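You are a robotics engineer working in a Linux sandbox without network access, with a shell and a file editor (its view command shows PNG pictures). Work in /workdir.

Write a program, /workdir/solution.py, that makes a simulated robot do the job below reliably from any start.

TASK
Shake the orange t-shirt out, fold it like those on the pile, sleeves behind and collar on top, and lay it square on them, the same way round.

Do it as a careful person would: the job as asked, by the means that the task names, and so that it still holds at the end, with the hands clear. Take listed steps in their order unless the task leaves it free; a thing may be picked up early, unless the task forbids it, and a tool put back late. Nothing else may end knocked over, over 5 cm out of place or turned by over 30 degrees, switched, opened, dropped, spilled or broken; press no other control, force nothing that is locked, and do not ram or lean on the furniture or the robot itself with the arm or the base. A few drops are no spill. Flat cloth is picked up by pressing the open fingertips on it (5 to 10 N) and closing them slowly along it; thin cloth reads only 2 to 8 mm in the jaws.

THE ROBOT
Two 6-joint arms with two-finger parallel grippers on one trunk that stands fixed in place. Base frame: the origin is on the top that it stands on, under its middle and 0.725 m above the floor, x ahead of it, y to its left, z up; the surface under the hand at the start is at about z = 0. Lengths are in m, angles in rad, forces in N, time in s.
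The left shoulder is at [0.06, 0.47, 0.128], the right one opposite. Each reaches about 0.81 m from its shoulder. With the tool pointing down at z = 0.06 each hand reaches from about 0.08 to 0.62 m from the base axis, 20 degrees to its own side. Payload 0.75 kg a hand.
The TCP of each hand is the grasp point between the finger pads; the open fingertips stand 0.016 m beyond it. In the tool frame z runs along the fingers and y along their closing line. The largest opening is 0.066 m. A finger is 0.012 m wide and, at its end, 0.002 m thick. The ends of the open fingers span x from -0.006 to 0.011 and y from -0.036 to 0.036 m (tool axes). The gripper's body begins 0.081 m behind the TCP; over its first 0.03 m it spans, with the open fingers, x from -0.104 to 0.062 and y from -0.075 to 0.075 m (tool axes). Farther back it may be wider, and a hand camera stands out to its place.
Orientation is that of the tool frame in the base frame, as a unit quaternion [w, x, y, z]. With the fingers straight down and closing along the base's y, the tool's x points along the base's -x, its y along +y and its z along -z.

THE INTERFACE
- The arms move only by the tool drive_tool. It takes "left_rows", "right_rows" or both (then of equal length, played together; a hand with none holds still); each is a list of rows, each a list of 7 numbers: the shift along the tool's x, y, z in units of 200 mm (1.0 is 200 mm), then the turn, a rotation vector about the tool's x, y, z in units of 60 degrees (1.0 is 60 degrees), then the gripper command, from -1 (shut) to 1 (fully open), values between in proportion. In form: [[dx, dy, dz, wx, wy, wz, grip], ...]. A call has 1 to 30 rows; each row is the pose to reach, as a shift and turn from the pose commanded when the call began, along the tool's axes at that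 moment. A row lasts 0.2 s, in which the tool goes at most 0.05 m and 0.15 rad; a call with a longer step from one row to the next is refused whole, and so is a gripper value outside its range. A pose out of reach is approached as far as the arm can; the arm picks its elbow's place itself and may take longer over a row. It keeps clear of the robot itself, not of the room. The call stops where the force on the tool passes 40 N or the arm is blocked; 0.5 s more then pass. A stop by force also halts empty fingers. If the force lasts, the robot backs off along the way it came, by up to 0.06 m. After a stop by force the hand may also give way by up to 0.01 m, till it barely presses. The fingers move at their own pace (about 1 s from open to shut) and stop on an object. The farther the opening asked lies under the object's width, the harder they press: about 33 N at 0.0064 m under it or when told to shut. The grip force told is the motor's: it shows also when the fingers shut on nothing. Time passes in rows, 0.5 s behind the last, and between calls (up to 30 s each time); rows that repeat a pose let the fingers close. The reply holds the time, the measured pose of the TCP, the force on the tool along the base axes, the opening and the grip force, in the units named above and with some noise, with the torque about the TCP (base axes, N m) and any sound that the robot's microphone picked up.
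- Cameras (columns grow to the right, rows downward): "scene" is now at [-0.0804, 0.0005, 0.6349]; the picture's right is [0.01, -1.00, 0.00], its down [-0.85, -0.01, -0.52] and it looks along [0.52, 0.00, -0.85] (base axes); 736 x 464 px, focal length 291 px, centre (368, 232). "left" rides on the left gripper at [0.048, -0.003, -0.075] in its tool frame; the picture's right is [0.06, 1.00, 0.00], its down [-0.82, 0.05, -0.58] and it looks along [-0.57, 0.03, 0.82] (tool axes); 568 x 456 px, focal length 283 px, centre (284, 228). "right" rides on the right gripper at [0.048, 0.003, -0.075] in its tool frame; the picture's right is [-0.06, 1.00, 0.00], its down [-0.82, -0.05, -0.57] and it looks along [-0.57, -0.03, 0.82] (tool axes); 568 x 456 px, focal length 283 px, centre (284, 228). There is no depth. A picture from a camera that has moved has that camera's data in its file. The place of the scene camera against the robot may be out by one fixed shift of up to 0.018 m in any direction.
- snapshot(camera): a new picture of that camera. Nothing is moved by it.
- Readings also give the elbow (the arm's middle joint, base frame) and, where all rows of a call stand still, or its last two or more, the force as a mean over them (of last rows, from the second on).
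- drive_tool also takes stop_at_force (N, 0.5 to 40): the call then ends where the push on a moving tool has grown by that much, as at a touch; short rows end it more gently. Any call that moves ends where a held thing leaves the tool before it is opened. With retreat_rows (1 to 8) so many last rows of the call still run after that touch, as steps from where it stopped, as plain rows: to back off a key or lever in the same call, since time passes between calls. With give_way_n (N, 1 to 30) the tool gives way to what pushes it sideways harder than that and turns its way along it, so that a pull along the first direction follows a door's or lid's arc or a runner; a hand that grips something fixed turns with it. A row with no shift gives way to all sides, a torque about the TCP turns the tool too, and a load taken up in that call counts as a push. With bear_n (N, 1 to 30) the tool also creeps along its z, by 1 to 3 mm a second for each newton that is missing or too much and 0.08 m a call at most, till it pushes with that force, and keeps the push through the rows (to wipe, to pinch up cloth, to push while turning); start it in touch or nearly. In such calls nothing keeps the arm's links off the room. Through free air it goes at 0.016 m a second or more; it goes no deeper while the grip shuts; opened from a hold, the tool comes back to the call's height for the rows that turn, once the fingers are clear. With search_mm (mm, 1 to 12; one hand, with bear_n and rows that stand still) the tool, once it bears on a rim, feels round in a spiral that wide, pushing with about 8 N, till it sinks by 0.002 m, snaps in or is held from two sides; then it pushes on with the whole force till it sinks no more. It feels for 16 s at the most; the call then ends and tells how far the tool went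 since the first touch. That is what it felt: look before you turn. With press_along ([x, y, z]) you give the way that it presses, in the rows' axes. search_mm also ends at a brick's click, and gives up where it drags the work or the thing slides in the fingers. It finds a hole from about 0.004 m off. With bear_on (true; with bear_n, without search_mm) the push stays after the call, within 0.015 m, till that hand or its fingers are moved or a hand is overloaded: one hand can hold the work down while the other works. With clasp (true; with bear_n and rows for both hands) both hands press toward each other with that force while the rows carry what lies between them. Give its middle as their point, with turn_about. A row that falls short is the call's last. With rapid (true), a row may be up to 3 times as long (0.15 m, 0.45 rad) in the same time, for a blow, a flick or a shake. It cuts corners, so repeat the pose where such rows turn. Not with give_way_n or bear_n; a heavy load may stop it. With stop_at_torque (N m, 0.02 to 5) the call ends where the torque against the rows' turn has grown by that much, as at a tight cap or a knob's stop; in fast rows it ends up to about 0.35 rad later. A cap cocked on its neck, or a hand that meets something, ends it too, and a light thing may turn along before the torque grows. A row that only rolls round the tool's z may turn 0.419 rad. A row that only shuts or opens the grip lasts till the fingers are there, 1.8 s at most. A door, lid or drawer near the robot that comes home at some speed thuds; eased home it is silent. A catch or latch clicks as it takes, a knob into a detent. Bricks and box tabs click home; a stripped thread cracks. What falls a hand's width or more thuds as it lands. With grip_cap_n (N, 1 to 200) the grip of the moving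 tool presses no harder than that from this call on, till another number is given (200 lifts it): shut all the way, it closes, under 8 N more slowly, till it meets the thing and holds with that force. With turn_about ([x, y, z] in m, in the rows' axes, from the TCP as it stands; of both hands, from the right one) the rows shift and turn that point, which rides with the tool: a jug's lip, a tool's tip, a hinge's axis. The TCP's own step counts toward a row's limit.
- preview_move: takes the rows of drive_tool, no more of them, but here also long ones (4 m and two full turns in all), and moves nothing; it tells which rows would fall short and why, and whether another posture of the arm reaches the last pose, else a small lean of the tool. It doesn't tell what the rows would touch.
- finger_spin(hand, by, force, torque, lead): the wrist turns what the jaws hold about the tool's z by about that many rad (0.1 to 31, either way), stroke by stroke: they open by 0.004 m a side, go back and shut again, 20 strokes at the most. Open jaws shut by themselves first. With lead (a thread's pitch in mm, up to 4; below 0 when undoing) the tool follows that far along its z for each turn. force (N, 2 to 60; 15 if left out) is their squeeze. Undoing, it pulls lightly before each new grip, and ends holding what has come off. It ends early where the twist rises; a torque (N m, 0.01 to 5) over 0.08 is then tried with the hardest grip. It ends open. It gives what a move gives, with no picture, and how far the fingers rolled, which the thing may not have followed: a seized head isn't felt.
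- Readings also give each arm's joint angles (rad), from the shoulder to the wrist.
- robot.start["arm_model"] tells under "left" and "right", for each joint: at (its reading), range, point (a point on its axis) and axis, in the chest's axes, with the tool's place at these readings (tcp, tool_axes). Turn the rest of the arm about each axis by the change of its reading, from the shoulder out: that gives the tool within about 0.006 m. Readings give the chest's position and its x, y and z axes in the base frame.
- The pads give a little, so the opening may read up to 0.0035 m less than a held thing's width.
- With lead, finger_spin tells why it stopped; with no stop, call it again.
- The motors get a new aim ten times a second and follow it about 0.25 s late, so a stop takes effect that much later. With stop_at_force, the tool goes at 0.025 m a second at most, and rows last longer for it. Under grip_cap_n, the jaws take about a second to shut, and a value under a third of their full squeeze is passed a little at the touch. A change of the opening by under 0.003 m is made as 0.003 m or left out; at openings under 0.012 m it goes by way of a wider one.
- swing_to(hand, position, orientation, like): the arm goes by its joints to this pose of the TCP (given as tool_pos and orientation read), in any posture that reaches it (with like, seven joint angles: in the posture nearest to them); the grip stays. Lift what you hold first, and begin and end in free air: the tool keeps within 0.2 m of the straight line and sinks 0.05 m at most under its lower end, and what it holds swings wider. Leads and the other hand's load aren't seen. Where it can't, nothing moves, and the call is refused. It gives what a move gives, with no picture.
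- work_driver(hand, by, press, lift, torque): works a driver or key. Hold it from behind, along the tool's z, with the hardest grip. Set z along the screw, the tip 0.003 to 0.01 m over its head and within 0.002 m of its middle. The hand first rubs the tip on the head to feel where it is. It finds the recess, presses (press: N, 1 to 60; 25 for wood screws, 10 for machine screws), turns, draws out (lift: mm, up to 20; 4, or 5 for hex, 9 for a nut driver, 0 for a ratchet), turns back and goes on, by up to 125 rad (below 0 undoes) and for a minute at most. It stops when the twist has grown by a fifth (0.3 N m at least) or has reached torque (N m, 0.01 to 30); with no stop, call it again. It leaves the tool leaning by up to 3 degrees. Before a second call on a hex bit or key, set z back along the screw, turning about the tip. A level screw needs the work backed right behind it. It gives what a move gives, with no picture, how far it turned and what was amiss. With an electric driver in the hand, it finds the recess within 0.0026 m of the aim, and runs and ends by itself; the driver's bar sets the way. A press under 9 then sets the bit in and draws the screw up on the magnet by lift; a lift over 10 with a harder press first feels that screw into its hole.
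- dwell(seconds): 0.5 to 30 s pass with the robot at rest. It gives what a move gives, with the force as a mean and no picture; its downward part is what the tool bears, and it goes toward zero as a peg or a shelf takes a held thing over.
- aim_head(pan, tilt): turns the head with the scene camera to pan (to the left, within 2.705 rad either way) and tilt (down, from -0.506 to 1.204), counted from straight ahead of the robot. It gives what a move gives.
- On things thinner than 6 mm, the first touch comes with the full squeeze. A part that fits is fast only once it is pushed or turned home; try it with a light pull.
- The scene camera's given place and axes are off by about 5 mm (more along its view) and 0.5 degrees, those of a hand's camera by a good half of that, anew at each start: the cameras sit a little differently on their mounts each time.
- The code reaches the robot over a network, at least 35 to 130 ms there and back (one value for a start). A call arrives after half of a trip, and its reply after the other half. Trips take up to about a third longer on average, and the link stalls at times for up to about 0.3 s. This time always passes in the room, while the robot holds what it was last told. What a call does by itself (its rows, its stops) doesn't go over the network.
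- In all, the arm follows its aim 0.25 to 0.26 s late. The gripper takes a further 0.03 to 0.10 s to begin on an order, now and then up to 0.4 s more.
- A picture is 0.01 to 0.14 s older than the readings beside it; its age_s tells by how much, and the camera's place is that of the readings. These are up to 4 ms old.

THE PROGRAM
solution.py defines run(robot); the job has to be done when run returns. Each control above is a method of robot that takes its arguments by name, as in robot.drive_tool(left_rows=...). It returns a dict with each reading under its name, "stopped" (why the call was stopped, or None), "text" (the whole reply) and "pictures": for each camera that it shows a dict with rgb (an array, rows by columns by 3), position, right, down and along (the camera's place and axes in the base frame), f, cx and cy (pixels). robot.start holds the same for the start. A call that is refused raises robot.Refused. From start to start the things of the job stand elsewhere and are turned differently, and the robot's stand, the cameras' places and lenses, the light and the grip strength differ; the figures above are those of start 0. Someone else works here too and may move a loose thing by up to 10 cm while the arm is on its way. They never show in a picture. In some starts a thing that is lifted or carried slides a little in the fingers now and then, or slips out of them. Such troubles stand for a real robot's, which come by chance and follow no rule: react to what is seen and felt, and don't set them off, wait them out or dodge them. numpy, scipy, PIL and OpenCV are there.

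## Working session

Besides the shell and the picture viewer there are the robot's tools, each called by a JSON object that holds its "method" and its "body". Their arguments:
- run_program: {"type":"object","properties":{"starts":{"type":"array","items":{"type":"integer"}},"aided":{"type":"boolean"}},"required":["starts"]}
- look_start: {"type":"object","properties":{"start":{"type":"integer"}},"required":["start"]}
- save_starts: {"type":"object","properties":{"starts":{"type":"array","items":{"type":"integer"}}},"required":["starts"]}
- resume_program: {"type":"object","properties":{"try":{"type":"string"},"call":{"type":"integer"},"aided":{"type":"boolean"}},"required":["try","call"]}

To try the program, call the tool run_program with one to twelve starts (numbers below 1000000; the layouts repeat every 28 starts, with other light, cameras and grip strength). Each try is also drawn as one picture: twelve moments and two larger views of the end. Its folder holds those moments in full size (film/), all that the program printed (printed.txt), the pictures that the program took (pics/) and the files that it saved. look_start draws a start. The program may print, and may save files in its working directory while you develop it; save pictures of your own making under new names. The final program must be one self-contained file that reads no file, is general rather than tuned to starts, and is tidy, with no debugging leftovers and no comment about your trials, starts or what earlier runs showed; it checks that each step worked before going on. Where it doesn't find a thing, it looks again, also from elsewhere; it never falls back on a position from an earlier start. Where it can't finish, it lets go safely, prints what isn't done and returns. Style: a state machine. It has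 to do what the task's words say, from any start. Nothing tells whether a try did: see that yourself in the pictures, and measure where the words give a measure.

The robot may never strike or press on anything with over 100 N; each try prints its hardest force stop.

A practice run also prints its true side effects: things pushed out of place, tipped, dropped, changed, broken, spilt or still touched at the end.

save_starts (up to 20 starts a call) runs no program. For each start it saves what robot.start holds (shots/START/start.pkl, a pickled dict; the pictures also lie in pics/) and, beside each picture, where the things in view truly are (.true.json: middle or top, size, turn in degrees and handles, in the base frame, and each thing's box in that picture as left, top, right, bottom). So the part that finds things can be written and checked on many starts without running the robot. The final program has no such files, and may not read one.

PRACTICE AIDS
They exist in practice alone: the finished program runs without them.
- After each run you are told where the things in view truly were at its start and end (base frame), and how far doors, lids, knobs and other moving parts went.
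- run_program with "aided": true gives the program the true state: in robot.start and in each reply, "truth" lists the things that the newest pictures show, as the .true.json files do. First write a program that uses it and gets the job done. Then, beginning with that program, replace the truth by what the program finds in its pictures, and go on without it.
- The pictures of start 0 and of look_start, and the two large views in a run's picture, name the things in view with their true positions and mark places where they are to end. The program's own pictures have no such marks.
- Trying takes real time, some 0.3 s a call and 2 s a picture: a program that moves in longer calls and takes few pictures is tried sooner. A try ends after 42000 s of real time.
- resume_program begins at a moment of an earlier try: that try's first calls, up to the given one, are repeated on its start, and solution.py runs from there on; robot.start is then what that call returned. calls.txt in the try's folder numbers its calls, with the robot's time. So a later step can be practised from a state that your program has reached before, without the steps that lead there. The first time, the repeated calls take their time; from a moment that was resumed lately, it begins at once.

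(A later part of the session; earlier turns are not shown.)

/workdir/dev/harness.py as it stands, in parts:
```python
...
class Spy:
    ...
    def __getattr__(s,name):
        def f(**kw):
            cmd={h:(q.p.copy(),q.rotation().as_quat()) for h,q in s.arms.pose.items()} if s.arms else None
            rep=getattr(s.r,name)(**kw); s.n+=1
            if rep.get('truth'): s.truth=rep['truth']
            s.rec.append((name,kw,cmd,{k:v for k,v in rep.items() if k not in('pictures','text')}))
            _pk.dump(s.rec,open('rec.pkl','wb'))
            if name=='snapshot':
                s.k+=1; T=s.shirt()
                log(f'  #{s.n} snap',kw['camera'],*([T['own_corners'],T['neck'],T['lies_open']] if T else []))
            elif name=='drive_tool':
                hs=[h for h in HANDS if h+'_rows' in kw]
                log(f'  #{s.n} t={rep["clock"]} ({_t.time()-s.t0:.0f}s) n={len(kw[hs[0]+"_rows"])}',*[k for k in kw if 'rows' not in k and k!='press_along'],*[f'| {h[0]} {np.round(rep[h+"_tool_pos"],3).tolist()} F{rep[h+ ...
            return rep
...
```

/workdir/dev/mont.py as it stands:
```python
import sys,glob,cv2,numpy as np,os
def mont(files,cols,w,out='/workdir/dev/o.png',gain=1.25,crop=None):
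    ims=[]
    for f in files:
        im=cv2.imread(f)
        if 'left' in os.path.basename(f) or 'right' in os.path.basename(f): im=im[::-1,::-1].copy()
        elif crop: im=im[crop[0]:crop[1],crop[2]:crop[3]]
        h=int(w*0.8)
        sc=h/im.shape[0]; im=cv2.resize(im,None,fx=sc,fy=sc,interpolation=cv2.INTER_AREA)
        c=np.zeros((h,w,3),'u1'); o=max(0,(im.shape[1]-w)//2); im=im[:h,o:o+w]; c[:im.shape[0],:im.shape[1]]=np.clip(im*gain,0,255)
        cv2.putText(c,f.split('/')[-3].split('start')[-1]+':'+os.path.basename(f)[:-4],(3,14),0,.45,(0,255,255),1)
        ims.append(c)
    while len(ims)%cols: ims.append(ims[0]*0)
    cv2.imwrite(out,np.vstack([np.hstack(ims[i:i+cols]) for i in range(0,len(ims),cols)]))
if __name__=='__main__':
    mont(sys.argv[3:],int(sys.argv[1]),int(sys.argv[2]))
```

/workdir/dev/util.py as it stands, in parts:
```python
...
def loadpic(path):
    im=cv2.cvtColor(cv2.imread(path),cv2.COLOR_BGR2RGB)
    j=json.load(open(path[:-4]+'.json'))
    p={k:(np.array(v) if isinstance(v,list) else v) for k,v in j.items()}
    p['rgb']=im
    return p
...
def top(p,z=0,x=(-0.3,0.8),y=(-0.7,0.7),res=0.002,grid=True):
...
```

{"method": "run_program", "body": {"starts": [0,1,2,3,4,5,6,7,8,9,10,11], "aided": true}}

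```text
start 0: the program ran to its end; ended at 56 s after 33 calls; force stops 0; side effects: guest tee is still touched; picture: runs/008_start0/film.png
truly, at the start (base frame, m): orange t-shirt middle [0.147, 0.124, 0.03], its own corners (two of the hem, then the upper outer ends) [[0.174, 0.148, 0.002], [0.219, 0.11, 0.002], [0.197, 0.145, 0.023], [0.129, 0.094, 0.001]], the middle of its top edge [0.184, 0.062, 0.003], 21% lying open
truly, at the end (base frame, m): orange t-shirt middle [0.187, 0.118, 0.015], its own corners (two of the hem, then the upper outer ends) [[0.249, 0.138, 0.002], [0.164, 0.264, 0.005], [0.284, 0.287, 0.001], [0.142, -0.123, 0.018]], the middle of its top edge [0.276, 0.032, 0.002], 43% lying open; folded teal t-shirt middle [0.48, -0.131, 0.031], turned 136.0 degrees; folded blue t-shirt middle [0.484, -0.132, 0.01], turned 134.0 degrees

start 1: the program ran to its end; ended at 58 s after 34 calls; force stops 0; side effects: guest tee is still touched; picture: runs/008_start1/film.png
truly, at the start (base frame, m): orange t-shirt middle [0.129, 0.221, 0.03], its own corners (two of the hem, then the upper outer ends) [[0.161, 0.238, 0.002], [0.197, 0.191, 0.002], [0.182, 0.231, 0.023], [0.105, 0.196, 0.001]], the middle of its top edge [0.152, 0.152, 0.003], 21% lying open
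truly, at the end (base frame, m): orange t-shirt middle [0.175, 0.128, 0.014], its own corners (two of the hem, then the upper outer ends) [[0.26, 0.147, 0.008], [0.143, 0.304, 0.018], [0.258, 0.317, 0.002], [0.156, -0.144, 0.033]], the middle of its top edge [0.267, 0.061, 0.002], 42% lying open; folded teal t-shirt middle [0.48, -0.06, 0.031], turned 136.0 degrees; folded blue t-shirt middle [0.484, -0.061, 0.01], turned 134.0 degrees

start 2: the program ran to its end; ended at 61 s after 35 calls; force stops 0; side effects: guest tee is still touched; picture: runs/008_start2/film.png
truly, at the start (base frame, m): orange t-shirt middle [0.116, 0.174, 0.03], its own corners (two of the hem, then the upper outer ends) [[0.144, 0.197, 0.002], [0.188, 0.158, 0.002], [0.166, 0.194, 0.023], [0.097, 0.145, 0.001]], the middle of its top edge [0.151, 0.112, 0.003], 21% lying open
truly, at the end (base frame, m): orange t-shirt middle [0.174, 0.145, 0.013], its own corners (two of the hem, then the upper outer ends) [[0.256, 0.171, 0.002], [0.128, 0.335, 0.008], [0.26, 0.328, 0.003], [0.146, -0.136, 0.024]], the middle of its top edge [0.264, 0.072, 0.002], 42% lying open; folded teal t-shirt middle [0.48, -0.131, 0.031], turned 136.0 degrees; folded blue t-shirt middle [0.484, -0.132, 0.01], turned 134.0 degrees

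start 3: the program ran to its end; ended at 61 s after 33 calls; force stops 0; side effects: guest tee is still touched; picture: runs/008_start3/film.png
truly, at the start (base frame, m): orange t-shirt middle [0.11, 0.153, 0.03], its own corners (two of the hem, then the upper outer ends) [[0.143, 0.17, 0.002], [0.178, 0.123, 0.002], [0.164, 0.162, 0.023], [0.087, 0.129, 0.001]], the middle of its top edge [0.132, 0.085, 0.003], 21% lying open
truly, at the end (base frame, m): orange t-shirt middle [0.192, 0.122, 0.014], its own corners (two of the hem, then the upper outer ends) [[0.258, 0.169, 0.002], [0.181, 0.275, 0.004], [0.28, 0.294, 0.001], [0.152, -0.131, 0.038]], the middle of its top edge [0.294, 0.041, 0.002], 45% lying open; folded teal t-shirt middle [0.48, -0.131, 0.031], turned 136.0 degrees; folded blue t-shirt middle [0.484, -0.132, 0.01], turned 134.0 degrees

start 4: the program ran to its end; ended at 57 s after 34 calls; force stops 0; side effects: guest tee is still touched; picture: runs/008_start4/film.png
truly, at the start (base frame, m): orange t-shirt middle [0.207, 0.193, 0.03], its own corners (two of the hem, then the upper outer ends) [[0.237, 0.215, 0.002], [0.278, 0.173, 0.002], [0.259, 0.21, 0.023], [0.187, 0.165, 0.001]], the middle of its top edge [0.239, 0.129, 0.003], 21% lying open
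truly, at the end (base frame, m): orange t-shirt middle [0.179, 0.114, 0.014], its own corners (two of the hem, then the upper outer ends) [[0.249, 0.136, 0.002], [0.173, 0.299, 0.001], [0.285, 0.282, 0.001], [0.146, -0.146, 0.029]], the middle of its top edge [0.275, 0.025, 0.003], 44% lying open; folded teal t-shirt middle [0.48, -0.131, 0.031], turned 136.0 degrees; folded blue t-shirt middle [0.484, -0.132, 0.01], turned 134.0 degrees

start 5: the program ran to its end; ended at 54 s after 35 calls; force stops 0; side effects: guest tee is still touched; picture: runs/008_start5/film.png
truly, at the start (base frame, m): orange t-shirt middle [0.163, 0.157, 0.03], its own corners (two of the hem, then the upper outer ends) [[0.197, 0.17, 0.002], [0.227, 0.119, 0.002], [0.218, 0.16, 0.023], [0.137, 0.135, 0.001]], the middle of its top edge [0.178, 0.086, 0.003], 21% lying open
truly, at the end (base frame, m): orange t-shirt middle [0.169, 0.107, 0.015], its own corners (two of the hem, then the upper outer ends) [[0.206, 0.154, 0.002], [0.147, 0.297, 0.001], [0.281, 0.269, 0.001], [0.14, -0.138, 0.028]], the middle of its top edge [0.266, 0.012, 0.003], 46% lying open; folded teal t-shirt middle [0.48, -0.06, 0.031], turned 136.0 degrees; folded blue t-shirt middle [0.484, -0.061, 0.01], turned 134.0 degrees

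start 6: the program ran to its end; ended at 52 s after 33 calls; force stops 0; side effects: guest tee is still touched; picture: runs/008_start6/film.png
truly, at the start (base frame, m): orange t-shirt middle [0.111, 0.254, 0.03], its own corners (two of the hem, then the upper outer ends) [[0.145, 0.269, 0.002], [0.178, 0.22, 0.002], [0.166, 0.26, 0.023], [0.087, 0.231, 0.001]], the middle of its top edge [0.13, 0.184, 0.003], 21% lying open
truly, at the end (base frame, m): orange t-shirt middle [0.231, 0.086, 0.009], its own corners (two of the hem, then the upper outer ends) [[0.402, -0.019, 0.047], [0.402, 0.267, 0.012], [0.153, 0.3, 0.02], [0.147, -0.15, 0.026]], the middle of its top edge [0.236, 0.076, 0.011], 66% lying open; folded teal t-shirt middle [0.445, -0.095, 0.031], turned 136.0 degrees; folded blue t-shirt middle [0.448, -0.097, 0.01], turned 134.0 degrees

start 7: the program ran to its end; ended at 51 s after 27 calls; force stops 0; side effects: guest tee is still touched; picture: runs/008_start7/film.png
truly, at the start (base frame, m): orange t-shirt middle [0.164, 0.262, 0.03], its own corners (two of the hem, then the upper outer ends) [[0.201, 0.265, 0.002], [0.215, 0.208, 0.002], [0.217, 0.249, 0.023], [0.133, 0.248, 0.001]], the middle of its top edge [0.158, 0.19, 0.003], 21% lying open
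truly, at the end (base frame, m): orange t-shirt middle [0.261, -0.106, 0.252], its own corners (two of the hem, then the upper outer ends) [[0.259, -0.087, 0.049], [0.295, -0.042, 0.021], [0.25, -0.176, 0.252], [0.243, -0.17, 0.279]], the middle of its top edge [0.279, -0.115, 0.365], 13% lying open; folded teal t-shirt middle [0.48, -0.06, 0.031], turned 136.0 degrees

start 8: the program ran to its end; ended at 52 s after 35 calls; force stops 0; side effects: guest tee is still touched; picture: runs/008_start8/film.png
truly, at the start (base frame, m): orange t-shirt middle [0.129, 0.133, 0.03], its own corners (two of the hem, then the upper outer ends) [[0.165, 0.135, 0.002], [0.178, 0.077, 0.002], [0.181, 0.119, 0.023], [0.097, 0.12, 0.001]], the middle of its top edge [0.121, 0.061, 0.003], 21% lying open
truly, at the end (base frame, m): orange t-shirt middle [0.173, 0.126, 0.014], its own corners (two of the hem, then the upper outer ends) [[0.25, 0.155, 0.002], [0.148, 0.292, 0.005], [0.27, 0.302, 0.001], [0.143, -0.14, 0.025]], the middle of its top edge [0.263, 0.045, 0.002], 41% lying open; folded teal t-shirt middle [0.48, -0.131, 0.031], turned 136.0 degrees; folded blue t-shirt middle [0.484, -0.132, 0.01], turned 134.0 degrees

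start 9: the program ran to its end; ended at 60 s after 33 calls; force stops 0; side effects: guest tee is still touched; picture: runs/008_start9/film.png
truly, at the start (base frame, m): orange t-shirt middle [0.126, 0.233, 0.03], its own corners (two of the hem, then the upper outer ends) [[0.163, 0.235, 0.002], [0.175, 0.178, 0.002], [0.179, 0.219, 0.023], [0.094, 0.221, 0.001]], the middle of its top edge [0.118, 0.162, 0.003], 21% lying open
truly, at the end (base frame, m): orange t-shirt middle [0.19, 0.129, 0.016], its own corners (two of the hem, then the upper outer ends) [[0.257, 0.164, 0.002], [0.187, 0.285, 0.007], [0.271, 0.302, 0.005], [0.146, -0.121, 0.036]], the middle of its top edge [0.275, 0.052, 0.002], 39% lying open; folded teal t-shirt middle [0.48, -0.131, 0.031], turned 136.0 degrees; folded blue t-shirt middle [0.484, -0.132, 0.01], turned 134.0 degrees

start 10: the program ran to its end; ended at 57 s after 34 calls; force stops 0; side effects: guest tee is still touched; picture: runs/008_start10/film.png
truly, at the start (base frame, m): orange t-shirt middle [0.136, 0.215, 0.03], its own corners (two of the hem, then the upper outer ends) [[0.168, 0.232, 0.002], [0.203, 0.185, 0.002], [0.19, 0.225, 0.023], [0.112, 0.19, 0.001]], the middle of its top edge [0.158, 0.147, 0.003], 21% lying open
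truly, at the end (base frame, m): orange t-shirt middle [0.177, 0.119, 0.014], its own corners (two of the hem, then the upper outer ends) [[0.234, 0.165, 0.002], [0.156, 0.305, 0.001], [0.318, 0.272, 0.002], [0.136, -0.129, 0.044]], the middle of its top edge [0.28, 0.015, 0.002], 52% lying open; folded teal t-shirt middle [0.48, -0.06, 0.031], turned 136.0 degrees; folded blue t-shirt middle [0.484, -0.061, 0.01], turned 134.0 degrees

start 11: the program ran to its end; ended at 64 s after 35 calls; force stops 0; side effects: guest tee is still touched; picture: runs/008_start11/film.png
truly, at the start (base frame, m): orange t-shirt middle [0.133, 0.211, 0.03], its own corners (two of the hem, then the upper outer ends) [[0.163, 0.232, 0.002], [0.204, 0.19, 0.002], [0.185, 0.227, 0.023], [0.113, 0.184, 0.001]], the middle of its top edge [0.164, 0.146, 0.003], 21% lying open
truly, at the end (base frame, m): orange t-shirt middle [0.181, 0.105, 0.015], its own corners (two of the hem, then the upper outer ends) [[0.256, 0.136, 0.002], [0.173, 0.309, 0.002], [0.281, 0.271, 0.003], [0.152, -0.143, 0.022]], the middle of its top edge [0.25, 0.014, 0.002], 38% lying open; folded teal t-shirt middle [0.48, -0.06, 0.031], turned 136.0 degrees; folded blue t-shirt middle [0.484, -0.061, 0.01], turned 134.0 degrees
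```

```bash
cd /workdir/runs; for s in 0 1 2 3 4 5 6 7 8 9 10 11; do echo $s $(grep -E "^(HEAP|LENGTH|PINCH|DIAG|APEXERR|TROUBLE)" 008_start$s/log.txt | sed 's/lean.*//' | cut -c1-120); done
```

```text
0 HEAP 0.004 LENGTH 0.395 PINCH right [0.184 0.093] 0.004 LENGTH 0.556 PINCH left [ 0.161 -0.048] 0.004 DIAG 0.454
1 HEAP 0.003 LENGTH 0.375 PINCH right [0.188 0.098] 0.003 LENGTH 0.55 PINCH left [ 0.164 -0.032] 0.004 DIAG 0.49
2 HEAP 0.004 LENGTH 0.415 PINCH right [0.168 0.106] 0.004 LENGTH 0.568 PINCH left [ 0.21 -0.013] 0.004 DIAG 0.51
3 HEAP 0.004 LENGTH 0.405 PINCH right [0.174 0.096] 0.004 LENGTH 0.57 PINCH left [ 0.191 -0.009] 0.005 DIAG 0.465
4 HEAP 0.004 LENGTH 0.385 PINCH right [0.167 0.099] 0.004 LENGTH 0.583 PINCH left [ 0.219 -0.039] 0.004 DIAG 0.49
5 HEAP 0.005 LENGTH 0.4 PINCH right [0.15 0.166] 0.005 LENGTH 0.528 PINCH left [ 0.215 -0.014] 0.004 DIAG 0.51
6 HEAP 0.004 LENGTH 0.39 PINCH right [0.16 0.108] 0.003 LENGTH 0.566 PINCH left [ 0.267 -0.064] 0.003 DIAG 0.458
7 HEAP 0.006 LENGTH 0.415 PINCH right [0.198 0.223] 0.006 LENGTH 0.363 PINCH left [0.231 0.041] 0.004 TROUBLE stopped in row 1 (left hand): the held thing left the tool; the commanded pose is now the measured one
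8 HEAP 0.003 LENGTH 0.385 PINCH right [0.191 0.108] 0.003 LENGTH 0.581 PINCH left [ 0.171 -0.042] 0.004 DIAG 0.51
9 HEAP 0.003 LENGTH 0.375 PINCH right [0.194 0.096] 0.004 LENGTH 0.569 PINCH left [ 0.236 -0.032] 0.005 DIAG 0.457
10 HEAP 0.004 LENGTH 0.385 PINCH right [0.181 0.092] 0.004 LENGTH 0.578 PINCH left [ 0.214 -0.045] 0.004 DIAG 0.49
11 HEAP 0.004 LENGTH 0.411 PINCH right [0.148 0.123] 0.004 LENGTH 0.515 PINCH left [ 0.216 -0.003] 0.004 DIAG 0.51
```

```bash
cd /workdir/runs; ls 008_start0/pics/*scene.png | xargs -n1 basename | tr '\n' ' '; python3 /workdir/dev/mont.py 6 310 $(for s in 0 2 6 10; do ls 008_start$s/pics/*_scene.png | sed -n '3,6p;8p;11p'; done)
```

```text
000_scene.png 002_scene.png 009_scene.png 011_scene.png 020_scene.png 022_scene.png 028_scene.png 030_scene.png 032_scene.png 034_scene.png 037_scene.png 
```

View /workdir/dev/o.png

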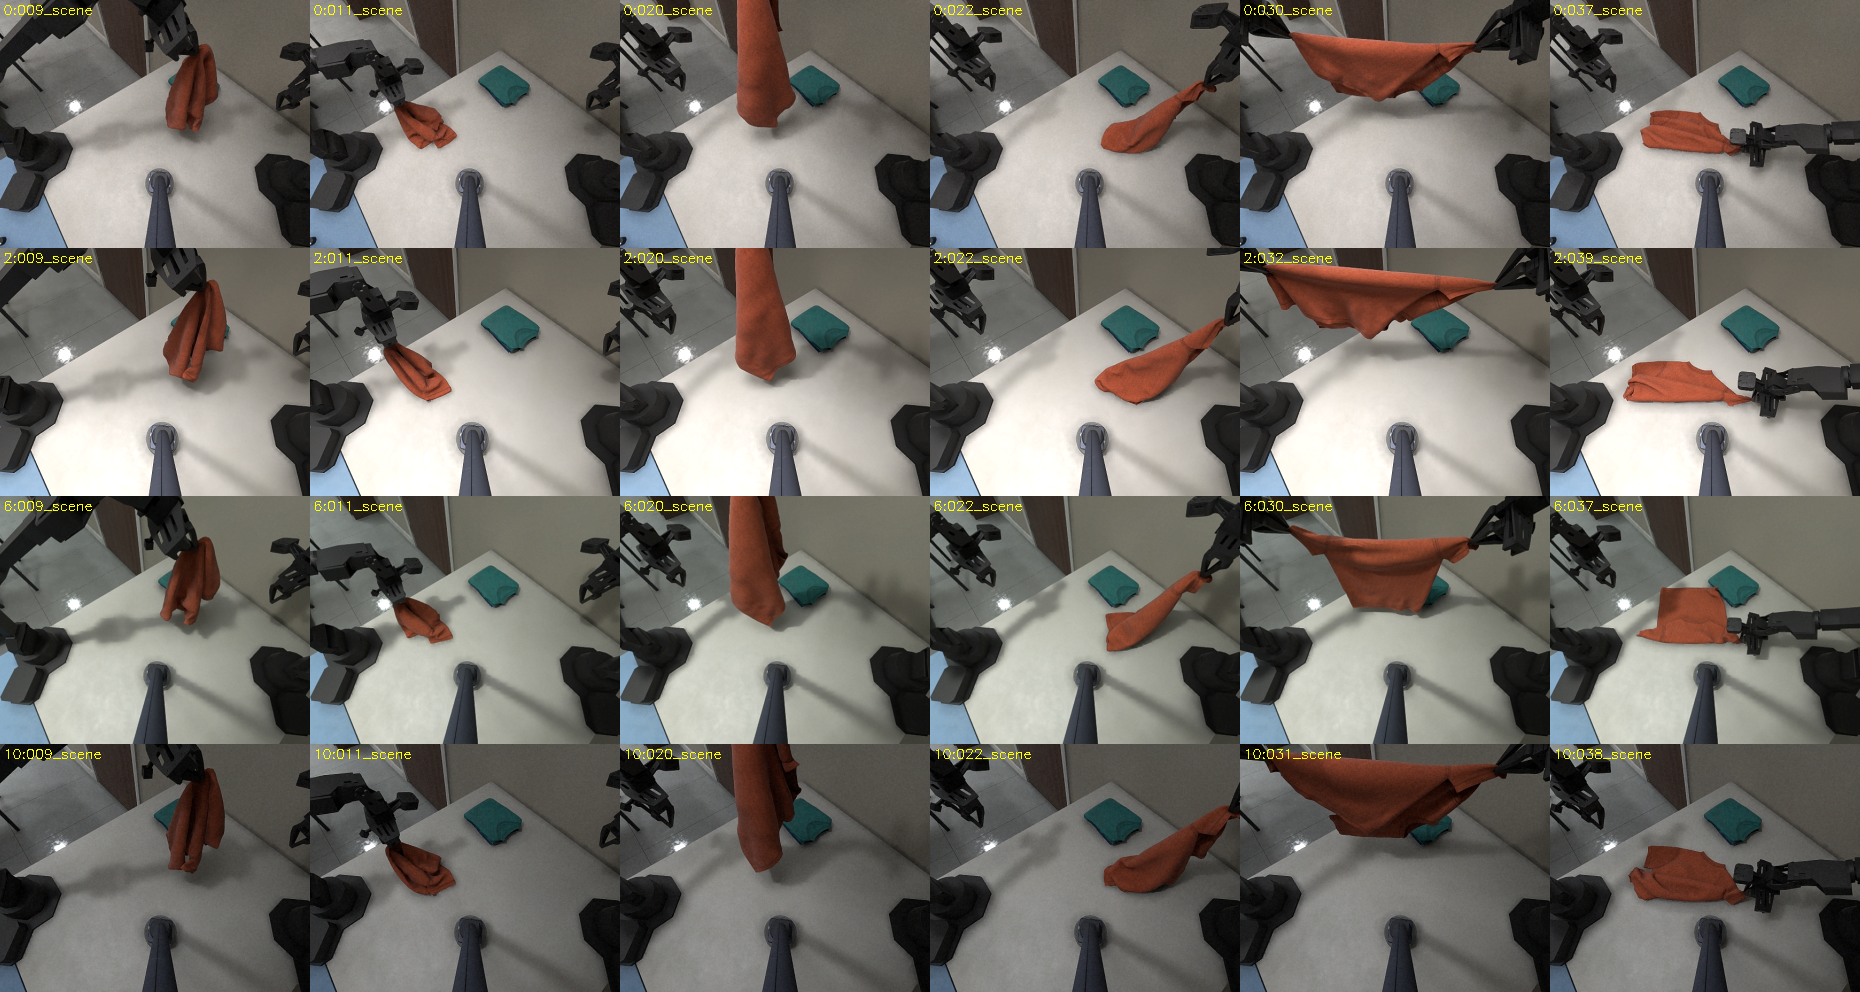

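```bash
cd /workdir/runs; sed -n '/PINCH left/,$p' 008_start2/log.txt | cut -c1-210; grep snap 008_start6/log.txt | tail -5; cd ../dev; cat > t3.py <<'E'
from util import *
import glob,sys
ims=[]
for s in [0,1,2,3,4,5,6,8,9,10,11]:
    fs=sorted(glob.glob(f'../runs/008_start{s}/pics/*_scene.png'))
    rec=pickle.load(open(f'../runs/008_start{s}/rec.pkl','rb'))
    T=[r[3]['truth'] for r in rec if r[0]=='snapshot'][-1][0]
    im=top(loadpic(fs[-1]),0.005,(-0.05,0.55),(-0.25,0.45),0.0015)
    im=np.clip(im*1.4,0,255).astype('u1')
    for k,c in enumerate(T['own_corners']+[T['neck']]):
        q=(int((0.45-c[1])/.0015),int((.55-c[0])/.0015)); cv2.circle(im,q,3,(255,255,0),-1); cv2.putText(im,'HHSSN'[k],q,0,.5,(255,255,255),1)
    ims.append(im)
ims.append(ims[0]*0)
cv2.imwrite('o.png',np.vstack([np.hstack(ims[i:i+4]) for i in (0,4,8)]))
E
python3 t3.py
```

```text
PINCH left [ 0.21  -0.013] 0.004 lean 0.0
  #23 t=49.7 (1622s) n=7 rapid | l [0.264, 0.304, 0.391] F[-0.7, -1.8, -5.6] w0.0034 | r [0.264, -0.147, 0.392] F[-3.6, -5.5, -8.4] w0.0036 
  #24 snap scene [[0.262, 0.121, 0.155], [0.265, 0.316, 0.289], [0.299, 0.295, 0.176], [0.268, -0.145, 0.379]] [0.299, 0.041, 0.206] 0.17
  #25 t=50.5 (1647s) n=1 | l [0.263, 0.313, 0.396] F[0.2, -4.8, 1.6] w0.0034 | r [0.263, -0.149, 0.394] F[2.7, 8.6, 7.0] w0.0036 
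  #26 t=51.3 (1667s) n=1 | l [0.262, 0.321, 0.398] F[2.8, -6.9, 6.1] w0.0034 | r [0.262, -0.158, 0.394] F[3.7, 9.3, 8.1] w0.0036 
  #27 t=52.1 (1688s) n=1 | l [0.261, 0.33, 0.399] F[2.1, -8.9, 6.4] w0.0034 | r [0.262, -0.166, 0.394] F[3.5, 10.7, 8.3] w0.0036 
DIAG 0.51
  #28 snap scene [[0.259, 0.121, 0.187], [0.256, 0.34, 0.295], [0.291, 0.28, 0.187], [0.266, -0.164, 0.381]] [0.29, 0.041, 0.238] 0.17
  #29 t=53.9 (1739s) n=5 rapid | l [0.258, 0.332, 0.394] F[-1.1, -0.3, -7.9] w0.0034 | r [0.26, -0.17, 0.392] F[-3.2, -2.4, -9.3] w0.0036 
  #30 snap scene [[0.258, 0.119, 0.188], [0.253, 0.343, 0.291], [0.29, 0.276, 0.184], [0.264, -0.168, 0.379]] [0.282, 0.042, 0.239] 0.16
  #31 t=57.8 (1844s) n=16 | l [0.173, 0.305, 0.042] F[2.1, -0.6, 3.6] w0.0034 | r [0.146, -0.134, 0.04] F[0.9, 0.9, 4.0] w0.0036 
  #32 snap scene [[0.256, 0.171, 0.002], [0.136, 0.336, 0.008], [0.261, 0.328, 0.003], [0.146, -0.135, 0.025]] [0.264, 0.073, 0.002] 0.42
  #33 t=59.2 (1883s) n=1 | l [0.172, 0.305, 0.039] F[-0.6, 1.5, 0.8] w0.0497 
  #34 t=61.2 (1920s) n=7 rapid | l [0.238, 0.363, 0.237] F[-5.0, 1.9, -5.2] w0.0497 
  #35 snap scene [[0.256, 0.171, 0.002], [0.128, 0.335, 0.008], [0.26, 0.328, 0.003], [0.146, -0.136, 0.024]] [0.264, 0.072, 0.002] 0.42
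APEX [0.267 0.24 ] held 3 [[ 0.256  0.171  0.002]
 [ 0.128  0.335  0.008]
 [ 0.26   0.328  0.003]
 [ 0.146 -0.136  0.024]]
  #24 snap scene [[0.31, -0.064, 0.083], [0.259, 0.213, 0.063], [0.273, 0.288, 0.381], [0.267, -0.17, 0.377]] [0.298, 0.062, 0.292] 0.19
  #26 snap scene [[0.257, -0.072, 0.081], [0.268, 0.215, 0.066], [0.273, 0.293, 0.382], [0.267, -0.172, 0.378]] [0.305, 0.063, 0.301] 0.19
  #28 snap scene [[0.267, -0.075, 0.079], [0.266, 0.214, 0.061], [0.272, 0.294, 0.378], [0.269, -0.169, 0.378]] [0.304, 0.064, 0.295] 0.18
  #30 snap scene [[0.402, -0.019, 0.047], [0.402, 0.267, 0.012], [0.174, 0.282, 0.027], [0.147, -0.149, 0.028]] [0.236, 0.076, 0.011] 0.66
  #33 snap scene [[0.402, -0.019, 0.047], [0.402, 0.267, 0.012], [0.153, 0.3, 0.02], [0.147, -0.15, 0.026]] [0.236, 0.076, 0.011] 0.66
```

View /workdir/dev/o.png

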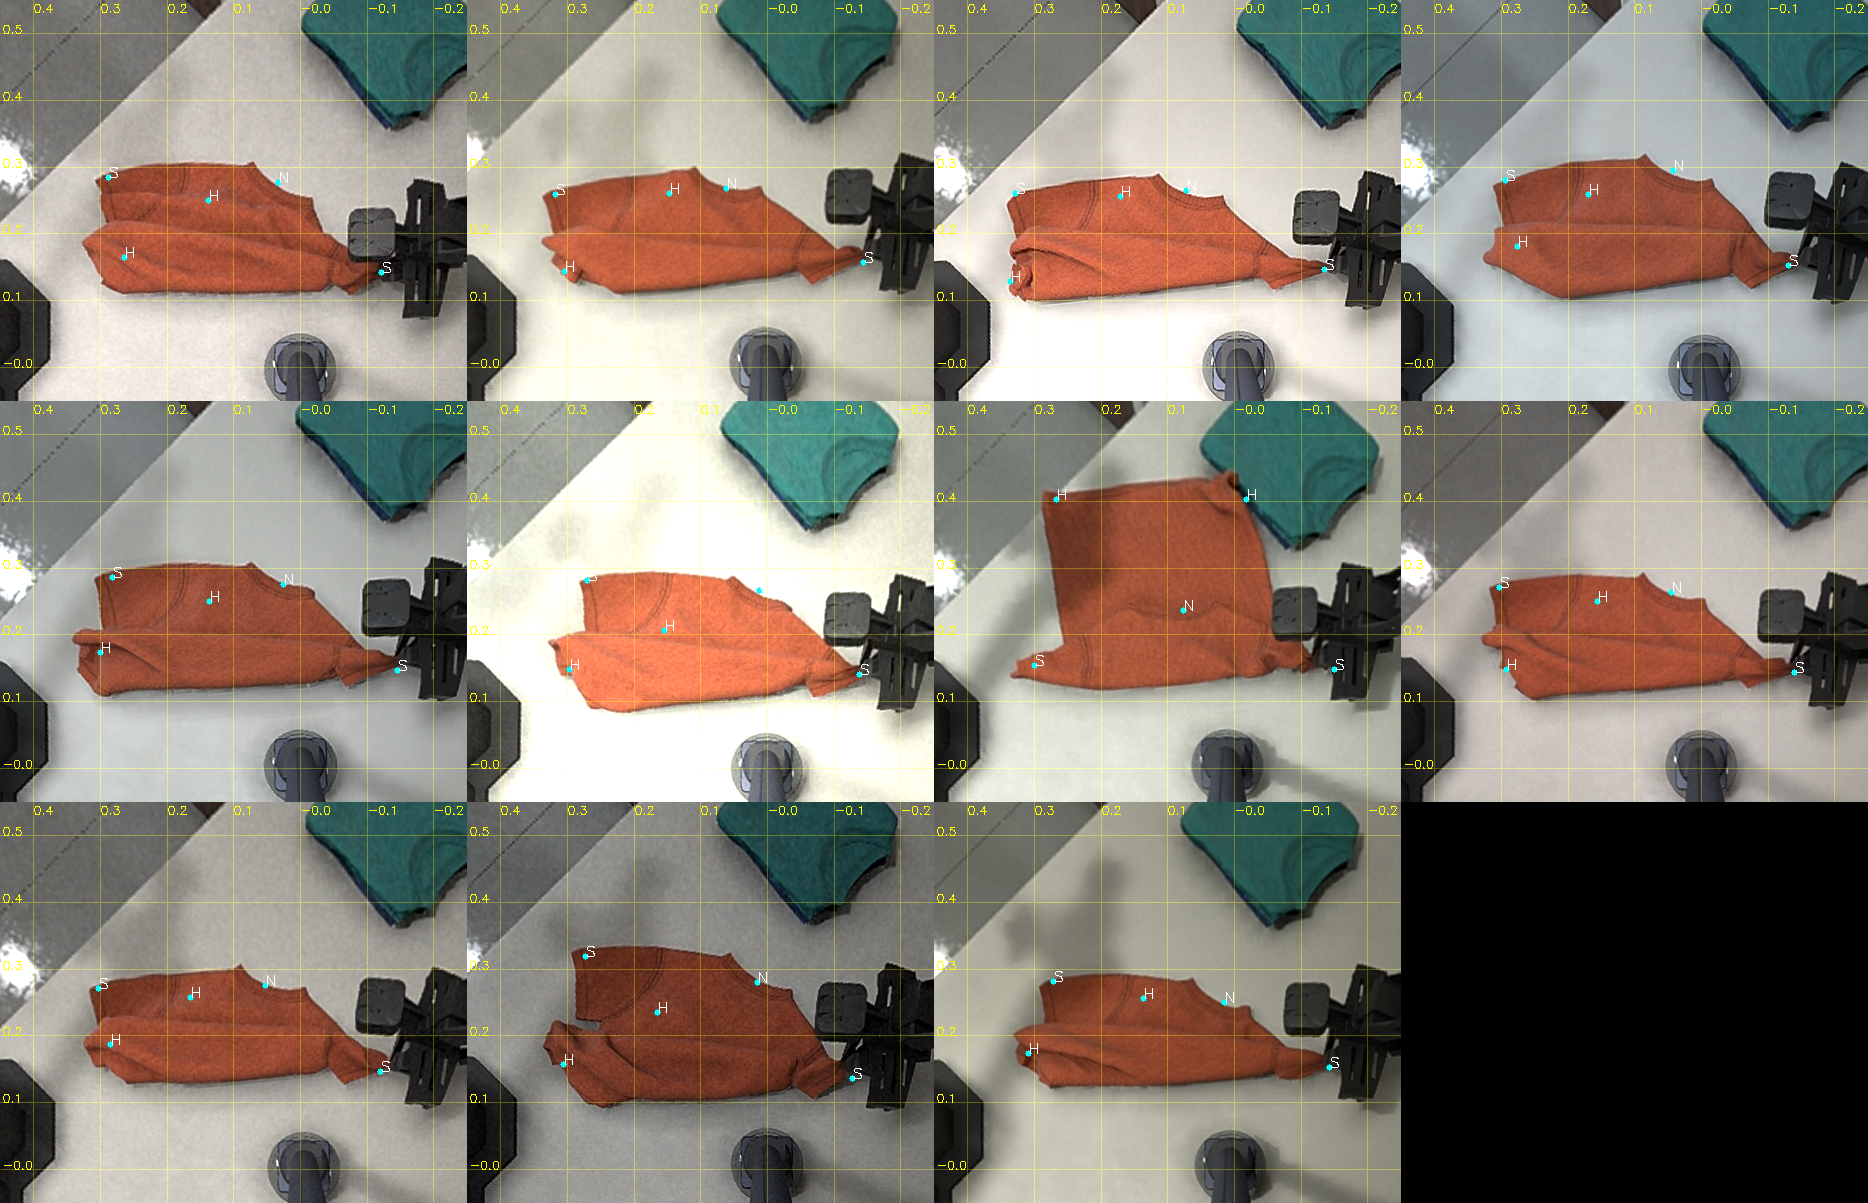

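```bash
cd /workdir/dev; cat > t4.py <<'E'
from util import *
import glob
rows=[]
for s in [0,2,5,6,10]:
    p=loadpic(f'../runs/008_start{s}/pics/002_scene.png')
    rec=pickle.load(open(f'../runs/008_start{s}/rec.pkl','rb'))
    T=[t for r in rec for t in r[3].get('truth',[]) if 'teal' in t['name']][0]
    a=top(p,0.0,(-0.08,0.08),(-0.08,0.08),0.0005,False); cv2.circle(a,(160,160),104,(0,255,255),1)
    b=top(p,0.0,(-0.1,0.22),(0.31,0.63),0.001,False); cv2.circle(b,(160,160),97,(0,255,255),1)
    c=top(p,0.0,(-0.1,0.22),(-0.63,-0.31),0.001,False); cv2.circle(c,(160,160),97,(0,255,255),1)
    x,y,_=T['centre']; d=top(p,0.04,(x-.16,x+.16),(y-.16,y+.16),0.001,False)
    yaw=np.radians(T['yaw']); e=np.array([np.cos(yaw),np.sin(yaw)]); n=np.array([-e[1],e[0]])
    cv2.polylines(d,[np.array([160-(i*.0945*e+j*.1145*n)[::-1]/.001 for i,j in((1,1),(1,-1),(-1,-1),(-1,1))]).astype('i4')],True,(0,255,255),1)
    rows.append(np.vstack([np.clip(q*1.5,0,255).astype('u1') for q in (a,b,c,d)]))
cv2.imwrite('o.png',np.hstack(rows))
E
python3 t4.py
```

```text
Traceback (most recent call last):
  File "/workdir/dev/t4.py", line 14, in <module>
    rows.append(np.vstack([np.clip(q*1.5,0,255).astype('u1') for q in (a,b,c,d)]))
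                ~~~~~~~~~^^^^^^^^^^^^^^^^^^^^^^^^^^^^^^^^^^^^^^^^^^^^^^^^^^^^^^^^
ValueError: all the input array dimensions except for the concatenation axis must match exactly, but along dimension 1, the array at index 0 has size 320 and the array at index 3 has size 321
```

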